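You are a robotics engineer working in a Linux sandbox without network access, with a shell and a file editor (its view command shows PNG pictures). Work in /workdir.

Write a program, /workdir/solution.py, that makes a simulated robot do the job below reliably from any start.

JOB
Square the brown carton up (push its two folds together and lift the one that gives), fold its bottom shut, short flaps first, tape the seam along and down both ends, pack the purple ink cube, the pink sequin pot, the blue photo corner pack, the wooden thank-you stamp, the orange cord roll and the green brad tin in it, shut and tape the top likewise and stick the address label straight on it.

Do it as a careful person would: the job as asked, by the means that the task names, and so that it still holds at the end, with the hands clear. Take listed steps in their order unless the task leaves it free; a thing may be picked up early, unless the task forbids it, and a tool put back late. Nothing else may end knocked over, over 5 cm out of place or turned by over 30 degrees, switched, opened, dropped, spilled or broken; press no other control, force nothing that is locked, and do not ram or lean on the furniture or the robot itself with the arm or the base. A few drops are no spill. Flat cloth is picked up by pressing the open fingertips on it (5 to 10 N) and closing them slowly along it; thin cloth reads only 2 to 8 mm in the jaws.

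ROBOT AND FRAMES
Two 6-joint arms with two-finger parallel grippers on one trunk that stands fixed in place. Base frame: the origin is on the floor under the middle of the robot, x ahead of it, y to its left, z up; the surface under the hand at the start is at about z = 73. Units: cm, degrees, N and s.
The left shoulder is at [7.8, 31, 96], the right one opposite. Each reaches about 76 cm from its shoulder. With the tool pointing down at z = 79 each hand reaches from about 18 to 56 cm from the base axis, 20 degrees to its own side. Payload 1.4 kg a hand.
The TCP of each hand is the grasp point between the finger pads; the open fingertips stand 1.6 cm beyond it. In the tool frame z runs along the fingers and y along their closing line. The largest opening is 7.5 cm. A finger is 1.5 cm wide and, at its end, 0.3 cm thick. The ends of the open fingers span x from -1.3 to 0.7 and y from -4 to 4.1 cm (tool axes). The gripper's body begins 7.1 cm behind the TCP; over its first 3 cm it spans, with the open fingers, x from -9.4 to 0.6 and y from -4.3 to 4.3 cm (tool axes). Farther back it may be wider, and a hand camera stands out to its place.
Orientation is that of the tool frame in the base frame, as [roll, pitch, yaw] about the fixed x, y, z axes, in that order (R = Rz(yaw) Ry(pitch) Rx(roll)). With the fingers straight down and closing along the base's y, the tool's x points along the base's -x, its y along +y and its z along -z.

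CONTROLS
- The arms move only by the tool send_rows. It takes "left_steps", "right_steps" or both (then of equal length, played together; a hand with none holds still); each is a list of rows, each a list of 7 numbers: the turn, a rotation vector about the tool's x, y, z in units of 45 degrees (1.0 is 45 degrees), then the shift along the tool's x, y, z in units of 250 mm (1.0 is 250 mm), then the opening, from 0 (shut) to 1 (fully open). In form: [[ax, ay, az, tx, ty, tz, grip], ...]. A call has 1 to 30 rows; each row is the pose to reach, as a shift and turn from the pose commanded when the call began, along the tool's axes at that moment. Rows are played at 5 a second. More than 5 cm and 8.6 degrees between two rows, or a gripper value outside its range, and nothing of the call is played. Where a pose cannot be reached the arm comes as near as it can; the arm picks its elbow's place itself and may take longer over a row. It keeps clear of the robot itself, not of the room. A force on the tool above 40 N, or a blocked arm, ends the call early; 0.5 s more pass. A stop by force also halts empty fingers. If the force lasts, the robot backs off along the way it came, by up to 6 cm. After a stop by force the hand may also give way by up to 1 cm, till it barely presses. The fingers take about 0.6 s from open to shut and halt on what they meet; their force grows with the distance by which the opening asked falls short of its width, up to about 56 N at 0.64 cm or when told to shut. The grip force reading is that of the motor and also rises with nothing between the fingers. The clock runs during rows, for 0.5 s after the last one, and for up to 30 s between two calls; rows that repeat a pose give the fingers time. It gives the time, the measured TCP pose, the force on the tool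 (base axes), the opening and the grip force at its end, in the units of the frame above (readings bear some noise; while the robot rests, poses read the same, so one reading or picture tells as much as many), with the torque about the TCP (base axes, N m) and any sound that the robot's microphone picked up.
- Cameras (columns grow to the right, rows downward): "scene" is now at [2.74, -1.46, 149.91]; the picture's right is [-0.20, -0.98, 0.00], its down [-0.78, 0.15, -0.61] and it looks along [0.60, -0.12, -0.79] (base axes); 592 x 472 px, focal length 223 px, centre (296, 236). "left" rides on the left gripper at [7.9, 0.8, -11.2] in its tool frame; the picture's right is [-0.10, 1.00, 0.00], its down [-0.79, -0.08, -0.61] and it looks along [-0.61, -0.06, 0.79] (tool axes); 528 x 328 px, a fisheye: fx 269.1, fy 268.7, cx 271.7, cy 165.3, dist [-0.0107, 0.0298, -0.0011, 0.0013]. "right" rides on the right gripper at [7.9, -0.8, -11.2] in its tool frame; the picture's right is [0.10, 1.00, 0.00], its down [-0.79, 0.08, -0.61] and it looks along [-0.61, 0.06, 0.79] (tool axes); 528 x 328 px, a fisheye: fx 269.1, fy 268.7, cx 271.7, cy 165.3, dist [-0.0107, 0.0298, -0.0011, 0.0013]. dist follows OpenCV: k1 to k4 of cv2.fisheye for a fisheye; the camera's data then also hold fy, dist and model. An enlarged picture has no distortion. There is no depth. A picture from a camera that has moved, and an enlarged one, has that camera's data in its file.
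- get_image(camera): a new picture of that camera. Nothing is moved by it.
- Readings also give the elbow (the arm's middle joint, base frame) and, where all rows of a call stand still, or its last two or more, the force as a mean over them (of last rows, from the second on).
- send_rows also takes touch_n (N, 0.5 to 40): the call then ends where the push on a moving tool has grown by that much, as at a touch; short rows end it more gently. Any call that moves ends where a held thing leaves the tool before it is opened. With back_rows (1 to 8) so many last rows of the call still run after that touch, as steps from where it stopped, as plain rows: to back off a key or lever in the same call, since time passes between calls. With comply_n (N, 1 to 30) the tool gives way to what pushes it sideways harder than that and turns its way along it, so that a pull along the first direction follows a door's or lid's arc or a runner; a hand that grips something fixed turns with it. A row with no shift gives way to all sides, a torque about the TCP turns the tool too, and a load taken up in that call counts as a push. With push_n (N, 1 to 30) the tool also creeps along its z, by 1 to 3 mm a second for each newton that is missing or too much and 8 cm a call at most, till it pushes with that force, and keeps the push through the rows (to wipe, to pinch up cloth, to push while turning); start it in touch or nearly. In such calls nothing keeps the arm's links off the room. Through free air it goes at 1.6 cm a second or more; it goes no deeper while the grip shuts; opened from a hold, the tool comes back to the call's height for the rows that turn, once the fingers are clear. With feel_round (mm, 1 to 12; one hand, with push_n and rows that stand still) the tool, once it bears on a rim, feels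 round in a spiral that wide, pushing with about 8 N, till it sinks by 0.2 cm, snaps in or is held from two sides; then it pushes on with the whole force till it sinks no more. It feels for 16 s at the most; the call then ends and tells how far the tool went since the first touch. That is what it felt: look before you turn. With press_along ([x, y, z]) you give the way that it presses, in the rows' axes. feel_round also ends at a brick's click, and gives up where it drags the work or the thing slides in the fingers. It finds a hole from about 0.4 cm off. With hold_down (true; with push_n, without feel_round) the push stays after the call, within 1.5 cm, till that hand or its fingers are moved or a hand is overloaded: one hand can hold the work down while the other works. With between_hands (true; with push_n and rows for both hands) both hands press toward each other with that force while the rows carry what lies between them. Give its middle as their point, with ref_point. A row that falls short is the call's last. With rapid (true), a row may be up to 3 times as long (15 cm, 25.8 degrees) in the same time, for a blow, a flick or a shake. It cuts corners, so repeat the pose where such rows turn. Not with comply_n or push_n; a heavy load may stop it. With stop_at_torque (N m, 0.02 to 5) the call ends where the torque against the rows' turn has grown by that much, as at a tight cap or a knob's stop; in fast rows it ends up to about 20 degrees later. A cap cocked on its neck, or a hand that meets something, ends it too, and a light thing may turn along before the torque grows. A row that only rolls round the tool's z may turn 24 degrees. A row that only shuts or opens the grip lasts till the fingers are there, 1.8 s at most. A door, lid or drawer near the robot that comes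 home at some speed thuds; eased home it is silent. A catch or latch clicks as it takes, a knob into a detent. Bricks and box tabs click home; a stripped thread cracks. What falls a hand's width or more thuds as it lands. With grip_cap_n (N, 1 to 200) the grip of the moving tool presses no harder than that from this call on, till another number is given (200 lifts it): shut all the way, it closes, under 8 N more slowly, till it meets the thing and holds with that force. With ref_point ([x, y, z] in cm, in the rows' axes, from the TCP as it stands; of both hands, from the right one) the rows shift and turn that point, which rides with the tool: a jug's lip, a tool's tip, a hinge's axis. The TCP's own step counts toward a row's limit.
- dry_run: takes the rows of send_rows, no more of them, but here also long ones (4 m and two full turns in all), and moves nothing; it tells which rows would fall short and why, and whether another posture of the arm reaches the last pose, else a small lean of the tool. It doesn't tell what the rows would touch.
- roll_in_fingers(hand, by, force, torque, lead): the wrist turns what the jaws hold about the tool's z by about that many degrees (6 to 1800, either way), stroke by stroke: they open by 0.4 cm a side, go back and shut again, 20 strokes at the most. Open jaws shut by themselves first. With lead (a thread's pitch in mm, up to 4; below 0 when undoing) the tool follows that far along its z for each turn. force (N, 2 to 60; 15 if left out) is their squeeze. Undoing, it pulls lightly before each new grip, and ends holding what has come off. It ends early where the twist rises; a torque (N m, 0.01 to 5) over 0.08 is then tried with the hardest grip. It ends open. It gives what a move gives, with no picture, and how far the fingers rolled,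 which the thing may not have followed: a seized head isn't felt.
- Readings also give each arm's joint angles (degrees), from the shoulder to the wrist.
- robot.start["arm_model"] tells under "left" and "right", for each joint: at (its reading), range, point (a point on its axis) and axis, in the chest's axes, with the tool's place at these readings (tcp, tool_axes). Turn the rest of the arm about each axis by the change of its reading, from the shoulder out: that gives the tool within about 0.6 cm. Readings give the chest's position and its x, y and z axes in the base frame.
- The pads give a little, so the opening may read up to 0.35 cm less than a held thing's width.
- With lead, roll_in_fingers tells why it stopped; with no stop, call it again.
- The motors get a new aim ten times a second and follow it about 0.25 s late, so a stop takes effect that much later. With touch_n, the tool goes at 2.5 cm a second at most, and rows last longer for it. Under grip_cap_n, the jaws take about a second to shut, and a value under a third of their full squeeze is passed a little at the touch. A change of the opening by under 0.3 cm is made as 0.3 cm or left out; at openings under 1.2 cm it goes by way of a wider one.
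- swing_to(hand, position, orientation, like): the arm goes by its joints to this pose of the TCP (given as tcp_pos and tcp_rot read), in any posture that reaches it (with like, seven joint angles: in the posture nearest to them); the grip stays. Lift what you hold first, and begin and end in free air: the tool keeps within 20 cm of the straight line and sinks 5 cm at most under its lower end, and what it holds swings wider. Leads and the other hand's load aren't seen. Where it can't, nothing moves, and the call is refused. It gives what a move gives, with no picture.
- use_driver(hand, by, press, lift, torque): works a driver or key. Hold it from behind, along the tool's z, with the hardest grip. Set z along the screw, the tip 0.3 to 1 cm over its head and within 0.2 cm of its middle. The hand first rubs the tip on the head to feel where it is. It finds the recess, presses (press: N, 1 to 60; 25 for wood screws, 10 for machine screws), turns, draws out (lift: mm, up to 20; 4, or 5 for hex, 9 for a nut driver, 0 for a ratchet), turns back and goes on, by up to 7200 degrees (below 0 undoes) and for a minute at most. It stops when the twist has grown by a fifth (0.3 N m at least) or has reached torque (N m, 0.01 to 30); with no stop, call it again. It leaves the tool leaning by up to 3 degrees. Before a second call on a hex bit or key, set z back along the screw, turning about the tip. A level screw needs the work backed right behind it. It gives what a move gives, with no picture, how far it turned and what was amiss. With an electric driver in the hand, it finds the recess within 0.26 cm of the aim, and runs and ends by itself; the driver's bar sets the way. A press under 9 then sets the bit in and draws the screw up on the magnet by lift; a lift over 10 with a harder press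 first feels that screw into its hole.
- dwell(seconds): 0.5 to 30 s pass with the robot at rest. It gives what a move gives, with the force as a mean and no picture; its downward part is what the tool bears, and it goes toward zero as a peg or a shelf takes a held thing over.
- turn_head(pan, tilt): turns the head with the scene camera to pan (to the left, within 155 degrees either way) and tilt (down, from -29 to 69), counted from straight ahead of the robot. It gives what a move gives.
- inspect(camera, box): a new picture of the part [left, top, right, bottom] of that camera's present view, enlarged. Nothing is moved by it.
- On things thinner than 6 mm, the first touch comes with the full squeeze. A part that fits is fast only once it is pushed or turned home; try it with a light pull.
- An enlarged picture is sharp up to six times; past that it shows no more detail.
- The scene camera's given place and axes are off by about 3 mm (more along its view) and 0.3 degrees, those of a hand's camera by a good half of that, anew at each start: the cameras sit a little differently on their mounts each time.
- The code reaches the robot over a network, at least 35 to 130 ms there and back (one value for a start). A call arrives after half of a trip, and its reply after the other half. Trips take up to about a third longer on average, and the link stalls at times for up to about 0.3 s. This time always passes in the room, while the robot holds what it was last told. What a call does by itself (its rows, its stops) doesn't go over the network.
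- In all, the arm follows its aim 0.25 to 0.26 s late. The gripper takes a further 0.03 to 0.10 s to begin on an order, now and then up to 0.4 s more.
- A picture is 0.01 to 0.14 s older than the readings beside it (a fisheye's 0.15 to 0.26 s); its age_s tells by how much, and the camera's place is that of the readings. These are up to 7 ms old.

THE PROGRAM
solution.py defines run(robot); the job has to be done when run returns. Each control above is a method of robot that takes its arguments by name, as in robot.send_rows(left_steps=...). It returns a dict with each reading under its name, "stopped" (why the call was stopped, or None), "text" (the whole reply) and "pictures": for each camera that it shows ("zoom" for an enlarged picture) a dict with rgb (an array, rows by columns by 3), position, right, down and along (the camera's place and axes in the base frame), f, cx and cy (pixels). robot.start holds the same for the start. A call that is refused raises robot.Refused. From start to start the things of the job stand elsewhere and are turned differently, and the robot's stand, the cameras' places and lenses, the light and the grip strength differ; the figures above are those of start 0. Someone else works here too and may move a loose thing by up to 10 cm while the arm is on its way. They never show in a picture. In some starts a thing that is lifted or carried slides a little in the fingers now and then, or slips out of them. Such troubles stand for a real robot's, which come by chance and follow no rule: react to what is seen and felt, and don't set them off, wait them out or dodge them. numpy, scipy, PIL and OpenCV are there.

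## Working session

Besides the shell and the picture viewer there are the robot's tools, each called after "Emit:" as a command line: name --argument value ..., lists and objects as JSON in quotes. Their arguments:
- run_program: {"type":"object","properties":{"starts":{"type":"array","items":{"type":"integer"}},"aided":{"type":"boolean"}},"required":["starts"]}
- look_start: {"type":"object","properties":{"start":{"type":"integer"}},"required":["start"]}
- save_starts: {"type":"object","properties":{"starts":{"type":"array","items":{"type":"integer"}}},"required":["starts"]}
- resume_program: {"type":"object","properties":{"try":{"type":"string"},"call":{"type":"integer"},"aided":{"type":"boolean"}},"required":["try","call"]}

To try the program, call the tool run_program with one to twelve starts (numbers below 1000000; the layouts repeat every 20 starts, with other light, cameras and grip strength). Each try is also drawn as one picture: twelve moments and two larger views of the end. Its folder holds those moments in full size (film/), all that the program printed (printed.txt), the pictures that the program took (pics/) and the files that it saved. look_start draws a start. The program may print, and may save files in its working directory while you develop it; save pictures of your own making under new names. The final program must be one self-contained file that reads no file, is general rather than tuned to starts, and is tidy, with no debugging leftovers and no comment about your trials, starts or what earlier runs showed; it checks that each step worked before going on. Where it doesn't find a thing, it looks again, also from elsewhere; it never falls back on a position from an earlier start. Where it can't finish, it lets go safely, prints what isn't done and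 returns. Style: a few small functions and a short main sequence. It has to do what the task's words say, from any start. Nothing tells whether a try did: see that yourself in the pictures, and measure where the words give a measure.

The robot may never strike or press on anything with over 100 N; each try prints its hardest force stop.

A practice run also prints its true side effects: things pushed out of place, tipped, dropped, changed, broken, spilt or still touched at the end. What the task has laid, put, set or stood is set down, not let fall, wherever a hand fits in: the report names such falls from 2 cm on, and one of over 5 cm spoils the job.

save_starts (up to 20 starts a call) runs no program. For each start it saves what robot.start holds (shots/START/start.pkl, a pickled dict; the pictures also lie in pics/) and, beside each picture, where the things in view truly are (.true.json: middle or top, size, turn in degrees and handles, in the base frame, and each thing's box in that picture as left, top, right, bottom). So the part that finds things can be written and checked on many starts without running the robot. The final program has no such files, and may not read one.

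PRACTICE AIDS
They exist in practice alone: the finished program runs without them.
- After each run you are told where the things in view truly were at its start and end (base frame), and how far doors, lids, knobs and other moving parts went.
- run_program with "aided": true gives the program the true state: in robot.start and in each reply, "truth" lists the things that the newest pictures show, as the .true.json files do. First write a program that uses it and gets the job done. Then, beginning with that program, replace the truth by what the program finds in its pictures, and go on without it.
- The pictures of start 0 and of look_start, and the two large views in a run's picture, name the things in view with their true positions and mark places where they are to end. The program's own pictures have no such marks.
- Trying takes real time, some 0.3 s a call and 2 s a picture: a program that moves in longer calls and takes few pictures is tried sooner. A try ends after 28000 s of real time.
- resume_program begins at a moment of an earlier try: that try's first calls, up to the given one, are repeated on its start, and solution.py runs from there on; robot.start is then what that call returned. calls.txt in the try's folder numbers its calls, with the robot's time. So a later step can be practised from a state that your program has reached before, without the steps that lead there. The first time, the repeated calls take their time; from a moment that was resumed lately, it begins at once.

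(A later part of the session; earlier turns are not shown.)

```bash
cd /workdir; ls; cat mk.sh; wc -l core.py aid.py cam.py see.py box.py job.py tape.py items.py label.py cal.py main.py dj.py tdev.py t4.py
```

```text
aid.py
b1.py
b2.py
b3.py
b4.py
box.py
c1.py
c2.py
c3.py
cal.py
cam.py
core.py
dj.py
ed.py
g1.py
g2.py
g9.py
h4.py
items.py
job.py
k1.py
k2.py
k3.py
k4.py
k5.py
k6.py
k7.py
k8.py
k9.py
label.py
last.sh
lb1.py
main.py
mk.sh
mont.py
off.py
offplan.py
old
pics
pk1.py
q1.py
q2.py
q3.py
rooms
runs
s2.py
see.py
shots
solution.py
start0
t0.py
t1.py
t2.py
t3.py
t4.py
t5.py
t6.py
t7.py
t8.py
tape.py
tdev.py
v2.py
v3.py
v4.py
v5.py
v6.py
v7.py
v8.py
w1.py
#!/bin/bash
cat core.py aid.py cam.py see.py box.py job.py tape.py items.py label.py cal.py main.py dj.py tdev.py "$@" | grep -v '^from \(base\|dev\|col\|core\|aid\|cam\|see\|job\|box\|tape\|items\|label\|cal\|main\|tdev\|dj\) import' > /workdir/solution.py; cd /workdir; python3 -c "import solution"
   324 core.py
    58 aid.py
    51 cam.py
   174 see.py
   200 box.py
   373 job.py
   309 tape.py
   218 items.py
   106 label.py
   107 cal.py
   135 main.py
    29 dj.py
     9 tdev.py
     9 t4.py
  2102 total
```

```bash
cd /workdir; cat core.py aid.py cam.py
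```

```text
import collections
import contextlib
import itertools

import cv2
import numpy as np
from scipy import ndimage, optimize
from scipy.spatial.transform import Rotation

X, Y, Z = np.eye(3)
TABLE = 73.0
HANDS = ("left", "right")
SIDE = {"left": 1, "right": -1}


class Failed(Exception):
    """A step of the job did not work."""


# ---------------------------------------------------------------- geometry

def vec(*values):
    return np.array(values, float)


def unit(v):
    return v / np.linalg.norm(v, axis=-1, keepdims=True)


def rot(axis, degrees):
    return Rotation.from_rotvec(np.multiply.outer(np.radians(degrees), axis)).as_matrix()


def turn_between(a, b):
    return np.degrees(Rotation.from_matrix(a.T @ b).magnitude())


def sin(degrees):
    return np.sin(np.radians(degrees))


def cos(degrees):
    return np.cos(np.radians(degrees))


def heading(v):
    return np.degrees(np.arctan2(v[..., 1], v[..., 0]))


def wrap(degrees, period=360):
    return (degrees + period / 2) % period - period / 2


DOWN = rot(Y, 180)


def tool(yaw=0, lean=0, pitch=0, roll=0):
    """Fingers down, rolled, their tips pitched ahead and leant to the left, all turned by yaw."""
    return rot(Z, yaw) @ rot(X, lean) @ rot(Y, -pitch) @ DOWN @ rot(Z, roll)


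# ---------------------------------------------------------------- the arms' model

LIMITS = vec((-148, 173), (-88, 118), (2, 175), (-88, 88), (2, 178), (-118, 118))
STIFFNESS = vec(250, 250, 250, 12.5, 12.5, 10)
UPPER_ARM, FOREARM, WRIST_LINK, WRIST = 26.4, 25.224, 7.4, vec(-4.4, 0, -16.63)
TRIM = {hand: np.zeros(9) for hand in HANDS}  # what each arm's readings lack: six joint angles and a shift
AS_READ = np.zeros(9)
PARK = {"left": vec(-10, -35, 120, 75, 90, 0), "right": vec(-65, -20, 110, 70, 90, 0)}


def forward(hand, q, trim=None):
    """Tool position and axes, and points along the arm, for arrays of joint angles."""
    s, trim = -SIDE[hand], TRIM[hand] if trim is None else trim
    q1, q2, q3, q4, q5, q6 = np.moveaxis((q + trim[:6])[..., None], -2, 0)
    out, across = cos(q1) * X + sin(s * q1) * Y, cos(q1) * Y - sin(s * q1) * X

    def rising(angle):
        return cos(angle) * out + sin(angle) * Z

    shoulder = vec(6, -30 * s, 96) + trim[6:] + 2 * out
    elbow = shoulder + UPPER_ARM * rising(90 - q2)
    joint = elbow + FOREARM * rising(103.76 - q2 - q3)
    link, up = rising(90 - q2 - q3 - q4), rising(180 - q2 - q3 - q4)
    wrist = joint + WRIST_LINK * link
    z = sin(q5) * link + s * cos(q5) * across
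    x = np.cross(up, z) * sin(s * q6) - up * cos(q6)
    axes = np.stack([x, np.cross(z, x), z], -1)
    back = elbow + 5 * rising(180 - q2 - q3)
    arm = [wrist, wrist + 5.5 * up, joint, (joint + wrist + 5 * up) / 2, (elbow + back) / 2]
    arm += [joint + (back - joint) * t for t in (.25, .5, .75)]
    return wrist - axes @ WRIST, axes, np.stack(arm, -2)


def inverse(hand, p, axes, trim=None):
    """Joint angles for arrays of tool poses, and the degrees left to the nearest limit."""
    s, trim = -SIDE[hand], TRIM[hand] if trim is None else trim
    w = p + axes @ WRIST - vec(6, -30 * s, 96) - trim[6:]
    out = unit(w * (1, 1, 0))
    x, y, z = np.moveaxis(axes, -1, 0)
    pitch = np.degrees(np.arctan2(-z[..., 2], (z * out).sum(-1)))
    up = sin(pitch)[..., None] * out + cos(pitch)[..., None] * Z
    r = (w * out).sum(-1) - 2 - WRIST_LINK * cos(pitch)
    h = w[..., 2] + WRIST_LINK * sin(pitch)
    d = np.hypot(r, h)
    bend = np.arccos(np.clip((d * d + UPPER_ARM ** 2 - FOREARM ** 2) / (2 * d * UPPER_ARM), -1, 1))
    q2 = 90 - np.degrees(np.arctan2(h, r) + bend)
    q3 = 103.76 - q2 - np.degrees(np.arctan2(h - UPPER_ARM * cos(q2), r - UPPER_ARM * sin(q2)))
    q5 = np.degrees(np.arccos(np.clip(s * (z * np.cross(Z, out)).sum(-1), -1, 1)))
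    q6 = np.degrees(np.arctan2(s * (y * up).sum(-1), -(x * up).sum(-1)))
    q = np.stack([s * heading(w), q2, q3, wrap(pitch - q2 - q3 + 90), q5, q6], -1) - trim[:6]
    margin = np.minimum(q - LIMITS[:, 0], LIMITS[:, 1] - q).min(-1)
    return q, np.minimum(margin, (51.2 - d) * 10)


def retrimmed(hand, pose, old, new):
    """A tool pose that holds for the old trim, as it is for the new one."""
    q = inverse(hand, *pose[:2], old)[0]
    before, after = forward(hand, q, old), forward(hand, q, new)
    return pose[0] + after[0] - before[0], after[1] @ before[1].T @ pose[1]


def braced(hand, p, axes, *loads):
    """The pose to command so that the soft arm stays at (p, axes) while it exerts (force, tool point) loads."""
    q = inverse(hand, p, axes)[0]
    places, frames, _ = forward(hand, q + np.degrees(1e-4) * np.eye(6))
    torque = sum((places + frames @ at - p - axes @ at) @ force for force, at in loads) * 100
    return forward(hand, np.clip(q + np.degrees(torque / STIFFNESS), LIMITS[:, 0] + .5, LIMITS[:, 1] - .5))[:2]


def balls(hand, q, grip, extra=()):
    """The arm and the hand, without the fingertips, as balls: their middles and radii."""
    p, axes, arm = forward(hand, q)
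    parts = [(-4.4, 0, -10, 3.1), (-4.4, 0, -13, 3.1), (-8.2, 0, -9.3, 1.7), (8, 0, -11.7, 2), (3.5, 0, -11.7, 1)]
    parts += [(x, y, -7, 1.3) for x in (-8.4, -4.4, -.6) for y in (-3.1, 0, 3.1)]
    for s, (x, z, radius) in itertools.product((1, -1), ((-8.3, -5.8, 1.3), (-.7, -5.8, 1.3), (-4.6, -3.6, .9), (-.4, -3.3, .9))):
        parts.append((x, s * (grip * 3.75 + radius), z, radius))
    parts = np.array(parts + list(extra))
    middles = p[..., None, :] + np.einsum("...ij,kj->...ki", axes, parts[:, :3])
    return np.concatenate([middles, arm], -2), np.concatenate([parts[:, 3], (3.3, 4.2, 4.5, 4, 6, 4, 4.2, 4.5)])


def block(middle, half, axes=np.eye(3), rounding=0.0):
    return np.asarray(middle, float), np.asarray(half, float), axes, rounding


BODY = [block((0, 0, 83.5), (17.2, 45, 5)), block((0, 0, 120), (0, 0, 40), rounding=3.5),
        block((6, 30, 92), (0, 0, 5), rounding=6), block((6, -30, 92), (0, 0, 5), rounding=6)]


def arm_blocks(hand, poses, extra=(), spare=3.0):
    """The room that an arm claims from the other one in these poses."""
    return [block(middle, (0, 0, 0), rounding=radius + spare) for pose in poses
            for middle, radius in zip(*balls(hand, inverse(hand, *pose)[0], .4, extra))]


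def clearance(middles, radii, blocks):
    """The least gap between the balls and the blocks."""
    points, gap = np.array(middles.reshape(-1, 3).T, np.float32, order="C"), np.inf
    for middle, half, axes, rounding in blocks:
        d = np.abs(np.float32(axes.T) @ points - np.float32(middle @ axes)[:, None]) - np.float32(half)[:, None]
        gap = np.minimum(gap, np.sqrt((np.maximum(d, 0) ** 2).sum(0)) + np.minimum(d.max(0), 0) - np.float32(rounding))
    return (gap.reshape(middles.shape[:-1]) - radii).min(-1)


def hardship(hand, paths, grip, blocks, extra=(), room=1.5):
    """For each list of poses, how near it comes to the joints' limits or to the blocks: 0 if not at all."""
    q, margin = inverse(hand, *(np.array([[pose[i] for pose in path] for path in paths]) for i in (0, 1)))
    margin, gap = margin.min(-1), clearance(*balls(hand, q, grip, extra), blocks).min(-1)
    LAST["margin"], LAST["gap"] = margin, gap
    return (np.maximum(0, 15 - margin) * 2 + np.maximum(0, 4 - margin) * 50
            + np.maximum(0, room - gap) * 30 + np.maximum(0, .4 - gap) * 200)


def easiest(hand, options, poses, grip, blocks, cost=lambda *option: 0, extra=(), room=1.5):
    """Of all combinations of options, the one whose poses(...) keep best within reach and clear of the blocks."""
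    options = list(itertools.product(*options))
    scores = hardship(hand, [poses(*option) for option in options], grip, blocks, extra, room)
    best = int(np.argmin(scores + [cost(*option) for option in options]))
    note("easiest", hand, options[best], "margin", LAST["margin"][best].round(), "gap", LAST["gap"][best].round(1))
    return options[best]


def free_way(hand, start, goal, grip, blocks, extra, seed):
    """Joint angles from start to goal, by way of the posture that keeps the way short and clear."""
    extra = list(extra) + [(-.3, s * grip * 3.75, .6, 1.2) for s in (1, -1)]
    random = np.random.default_rng(seed)
    vias = start + (goal - start) * random.uniform(.1, .9, (240, 1))
    vias += random.normal(size=(240, 6)) * (25, 30, 30, 25, 15, 15) * np.linspace(0, 1.3, 240)[:, None]
    vias = np.clip(vias, LIMITS[:, 0] + (0, 30, 25, 3, 10, 3), LIMITS[:, 1] - (0, 0, 20, 3, 10, 3))[:, None]
    t = np.linspace(0, 1, 13)[1:, None]
    ways = np.concatenate([start + (vias - start) * t, vias + (goal - vias) * t], 1)
    middles, radii = balls(hand, ways, grip, extra)
    length = np.linalg.norm(np.diff(middles[..., [0, -9], :], axis=1), axis=-1).sum((1, 2))
    lack = np.maximum(0, 4 - clearance(middles, radii, blocks))
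    cramped = np.maximum(0, 24 - np.linalg.norm(middles[..., -8, :2] - (6, 30 * SIDE[hand]), axis=-1)).max(1)
    cramped += np.maximum(0, 3 - inverse(hand, *forward(hand, ways)[:2])[1]).max(1)
    best = int(np.argmin(length / 2 + (lack ** 2).sum(1) * 3 + lack.max(1) * 30 + cramped * 10))
    if lack[best].max() > 3: note("TIGHT way", hand, 4 - lack[best].max(), lack[best].argmax())
    return ways[best]


# ---------------------------------------------------------------- moving

class Arms:
    """The robot, with the pose and the grip that each hand was last told."""

    def __init__(self, robot):
        self.robot, self.reading = robot, robot.start
        self.aim = {hand: self.pose(hand) for hand in HANDS}
        self.grip = {hand: min(1.0, self.opening(hand) / 7.5) for hand in HANDS}
        self.load = dict.fromkeys(HANDS, ())

    def call(self, name, **arguments):
        try:
            reply = getattr(self.robot, name)(**arguments)
        except self.robot.Refused as refusal:
            raise Failed(f"the robot refused a call: {refusal}")
        if "left_tcp_pos" in reply:
            self.reading = reply
        return reply

    def read_pose(self, hand):
        axes = Rotation.from_euler("xyz", self.reading[hand + "_tcp_rot"], degrees=True).as_matrix()
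        return np.array(self.reading[hand + "_tcp_pos"], float), axes

    def pose(self, hand):
        return retrimmed(hand, self.read_pose(hand), AS_READ, TRIM[hand])

    def point(self, hand, at):
        p, axes = self.pose(hand)
        return p + axes @ at

    def force(self, hand):
        return np.array(self.reading[hand + "_contact_force"], float)

    def opening(self, hand):
        return self.reading[hand + "_opening"]

    def holds(self, hand):
        return self.grip[hand] == 0 and self.opening(hand) > 1.7

    def heard(self, sound):
        return sum(line.count(sound) for line in self.reading["text"].splitlines() if line.startswith("heard"))

    def play(self, paths, step=3.0, turn=7.0, **options):
        """Take the hands together through their lists of poses (position, axes[, grip]); False if stopped."""
        count = max(len(path) for path in paths.values())
        rows = {hand: [(*self.aim[hand], self.grip[hand])] for hand in paths}
        for i in range(count):
            legs = {hand: (rows[hand][-1], path[min(i, len(path) - 1)]) for hand, path in paths.items()}
            parts = max(max(np.linalg.norm(b[0] - a[0]) / step, turn_between(a[1], b[1]) / turn) for a, b in legs.values())
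            parts = max(1, int(np.ceil(parts)))
            for hand, (a, b) in legs.items():
                swing = Rotation.from_matrix(a[1].T @ b[1]).as_rotvec()
                for t in np.arange(1, parts + 1) / parts:
                    axes = a[1] @ Rotation.from_rotvec(swing * t).as_matrix()
                    rows[hand].append((a[0] + (b[0] - a[0]) * t, axes, b[2] if len(b) > 2 else a[2]))
        check_rows(rows)
        for first in range(1, len(next(iter(rows.values()))), 30):
            steps = {}
            for hand in paths:
                chunk = rows[hand][first - 1:first + 30]
                (p0, axes0, _), *told = [(*retrimmed(hand, row, TRIM[hand], AS_READ), row[2]) for row in chunk]
                steps[hand + "_steps"] = [
                    [*(Rotation.from_matrix(axes0.T @ axes).as_rotvec(degrees=True) / 45).tolist(),
                     *(axes0.T @ (p - p0) / 25).tolist(), float(grip)] for p, axes, grip in told]
                self.aim[hand], self.grip[hand] = chunk[-1][:2], chunk[-1][2]
            reply = self.call("send_rows", **steps, **options)
            if reply["stopped"] or "out of reach" in reply["text"]:
                note("STOPPED", reply["stopped"] or re.findall(".*out of reach.*", reply["text"]))
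                before, self.aim = self.aim, {hand: self.pose(hand) for hand in HANDS}
                for hand in set(HANDS) - set(paths):
                    if np.linalg.norm(before[hand][0] - self.aim[hand][0]) > 1:
                        self.play({hand: [before[hand]]}, 1)
                return False
        return True

    def shift(self, step=3.0, **given):
        shifts = {hand: given.pop(hand) for hand in HANDS if hand in given}
        return self.play({hand: [(self.aim[hand][0] + by, self.aim[hand][1])] for hand, by in shifts.items()}, step, **given)

    def jaws(self, **grips):
        return self.play({hand: [(*self.aim[hand], grip)] * 3 for hand, grip in grips.items()})

    def travel(self, hand, goal, grip, blocks):
        """Bring a hand through free air, round the blocks and the other arm, to its goal pose."""
        other, = set(HANDS) - {hand}
        if inverse(hand, *goal)[1] < -4:
            raise Failed(f"the {hand} hand does not reach there")
        blocks = blocks + arm_blocks(other, [self.pose(other)], self.load[other])
        for seed in range(3):
            ends = inverse(hand, *self.aim[hand])[0], inverse(hand, *goal)[0]
            way = free_way(hand, *ends, max(grip, self.grip[hand]), blocks, self.load[hand], seed)
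            if self.play({hand: [(*pose, grip) for pose in zip(*forward(hand, way)[:2])]}, 4.3, 7.4):
                return
        raise Failed("an arm does not get through")

    def settle(self, goals, tolerance=.12):
        """Correct the commands for sag and friction until the hands read as at their goals (position, axes)."""
        for _ in range(3):
            errors = {hand: goal[0] - self.pose(hand)[0] for hand, goal in goals.items()}
            errors = {hand: error for hand, error in errors.items() if np.linalg.norm(error) > tolerance}
            if errors:
                self.shift(**{hand: np.clip(error * .8, -1, 1) for hand, error in errors.items()})

    def track(self, goals, at, offsets):
        """Move to the goals plus the offsets, and add to these what the tools' points `at` still fall short."""
        moved = self.play({hand: [(p + offsets[hand], axes)] for hand, (p, axes) in goals.items()}, 1.5)
        for hand, (p, axes) in goals.items():
            offsets[hand] = offsets[hand] + np.clip(.8 * (p + axes @ at[hand] - self.point(hand, at[hand])), -.8, .8)
        return moved

    def touch_down(self, hand, at, reach=3.0):
        """Lower the hand until the tool's point `at` no longer follows; the height that it then reads."""
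        start, free = self.point(hand, at)[2], self.force(hand)[2]
        for depth in np.arange(.3, reach, .3):
            before = self.point(hand, at)[2]
            self.shift(**{hand: -.3 * Z})
            height, push = self.point(hand, at)[2], self.force(hand)[2] - free
            note("touch", hand[0], round(depth, 1), round(before - height, 2), round(height, 2), self.force(hand))
            if push > 7 or push > 2.5 and before - height < .1 and height > start - depth + .2:
                return height
        raise Failed("a hand did not find the surface under it")
from core import *
import glob, os, re, json, pickle, time
T0=time.time(); SPENT={}
np.set_printoptions(precision=2, suppress=True, linewidth=170)
CALLS=[0]
def note(*a):
    with open('log.txt','a') as f: print(f'[{CALLS[0]}]', *[(np.round(x,1) if isinstance(x,(float,np.ndarray)) else x) for x in a],file=f)
def check_rows(rows):
    for h,r in rows.items():
        q,m=inverse(h,np.array([x[0] for x in r]),np.array([x[1] for x in r]))
        if m[1:].min()<.4: note('REACH',h,m.argmin(),len(m),r[m.argmin()][0],q[m.argmin()].round())
_call=Arms.call
TRUTH={}
AIMS={}; LAST={}
def _c(self,name,**k):
    t=time.time(); r=_call(self,name,**k); CALLS[0]+=1; SPENT[name]=SPENT.get(name,0)+time.time()-t
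    if r.get('stopped') or 'out of reach' in r.get('text',''): AIMS[CALLS[0]]=({h:self.pose(h) for h in HANDS},dict(self.grip))
    else: AIMS[CALLS[0]]=(dict(self.aim),dict(self.grip))
    j=LAST.get('job')
    if j and hasattr(j,'carton'): c=j.carton; AIMS[CALLS[0]]+=(pickle.dumps(((*c.foot[:2],c.yaw,c.stance,c.flaps,c.skew),j.room.__dict__,self.load,{k:v for k,v in j.__dict__.items() if k not in('arms','eye','room','carton')})),dict(TRIM))
    if j and hasattr(j,'carton') and not os.path.exists('whole.pkl'): pickle.dump(j.eye.whole,open('whole.pkl','wb'))
    if name!='send_rows' or CALLS[0]%5==0: pickle.dump(AIMS,open('aims.pkl','wb'))
    snd=[l for l in r.get('text','').splitlines() if l.startswith('heard') and 'rip' not in l]
    if snd: note('SOUND',*snd)
    if r.get('truth'): TRUTH.update({t['name']:t for t in r['truth']}); TRUTH['_now']={t['name']:t for t in r['truth']}
    return r
Arms.call=_c
def start_no(): return int(re.findall(r'start(\d+)',os.getcwd())[-1])
def state(tag=''):
    s=[]
    for k,t in TRUTH.get('_now',{}).items():
        if 'carton' in k:
            n=''.join(w[0] for w in k.split()[2:]) or 'C'
            if n=='i': pass
            elif 'now' in t:
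                if abs(t['now'])>1.5 and n not in('bw','rw','lw'): s.append(f"{n}={t['now']:.0f}")
            else: s.append(f"C{t['centre']} yaw{t['yaw']:.0f} tilt{t['tilt']}")
    note(tag,' '.join(s),'w',wall_angle())
def show(arms,tag,*hands,at=np.zeros(3)):
    for h in hands or HANDS:
        p,R=arms.pose(h); pc,Rc=arms.aim[h]
        note(tag,h[0],arms.point(h,at),'err',p-pc,'rerr',Rotation.from_matrix(R@Rc.T).as_rotvec(degrees=True),'F',arms.force(h),'o',arms.opening(h))
def wall_angle():
    T=TRUTH.get('_now',{})
    for k in ('left','right'):
        if f'brown carton {k} wall' in T: return T[f'brown carton {k} wall']['now']
    return 180-T['brown carton back wall']['now'] if 'brown carton back wall' in T else 90.0
def extra(r):
    return [l for l in r['text'].split('\n') if not re.match(r'(time_s|left|right|chest|head pan|truth|stops so|\s*$|\s*[\[{])',l)]
def true_gun(t,guess):
    c,h=vec(*t['centre']),vec(*t['handles'][0])
    def res(v):
        R=Rotation.from_rotvec(v).as_matrix()@guess
        return np.r_[(R@vec(-9.2,-1.7,0)-(h-c))*10,wrap(heading(R@X)-t['yaw'])*np.linalg.norm(R[:2,0])*2,np.degrees(np.arccos(R[2,2]))-t['tilt'],v*3]
    R=Rotation.from_rotvec(optimize.least_squares(res,np.zeros(3)).x).as_matrix()@guess
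    return c-R@vec(0,0,2.9),R
STAGE=['']
def stage(name): STAGE[0]=name; note(f'==== {name} wall {time.time()-T0:.0f} cpu {time.process_time():.0f}')
from core import *


# ---------------------------------------------------------------- cameras

def project(picture, points):
    """Pixels (column, row) of points."""
    d = points - picture["position"]
    across, ahead = np.stack([d @ picture["right"], d @ picture["down"]], -1), (d @ picture["along"])[..., None]
    if "dist" not in picture:
        return vec(picture["cx"], picture["cy"]) + picture["f"] * across / ahead
    angle = np.arctan2(np.linalg.norm(across, axis=-1, keepdims=True), ahead)
    radius = angle * np.polyval([*picture["dist"][::-1], 1], angle ** 2)
    return vec(picture["cx"], picture["cy"]) + unit(across) * radius * (picture["f"], picture["fy"])


def carried(picture, old, new):
    """The picture with its camera taken along from an old pose of the hand to a new one."""
    turn = new[1] @ old[1].T
    return dict(picture, position=new[0] + turn @ (picture["position"] - old[0]),
                **{axis: turn @ picture[axis] for axis in ("right", "down", "along")})


def at_height(picture, pixels, z):
    """The points at height z that these pixels show."""
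    across = (pixels - vec(picture["cx"], picture["cy"])) / picture["f"]
    rays = across @ np.array([picture["right"], picture["down"]]) + picture["along"]
    return picture["position"] + rays * (z - picture["position"][2]) / rays[..., 2:]


def corners(middle, half, axes=np.eye(3)):
    return middle + (np.array(list(itertools.product((-1, 1), repeat=3))) * half) @ axes.T


class Eye:
    """The head camera, aimed at the table."""

    def __init__(self, arms, pan, tilt):
        self.arms = arms
        arms.call("turn_head", pan=pan, tilt=tilt)
        self.whole = arms.call("get_image", camera="scene")["pictures"]["scene"]

    def look(self, points):
        """An enlarged picture that holds these points."""
        size = vec(*self.whole["rgb"].shape[1::-1])
        pixels = project(self.whole, points)
        low, high = pixels.min(0), pixels.max(0)
        half = size * np.clip(((high - low) / size).max(), 1 / 6, 1) / 2
        middle = np.clip((low + high) / 2, half, size - half)
        box = np.concatenate([middle - half, middle + half]).round().astype(int).tolist()
        return self.arms.call("inspect", camera="scene", box=box)["pictures"]["zoom"]
```

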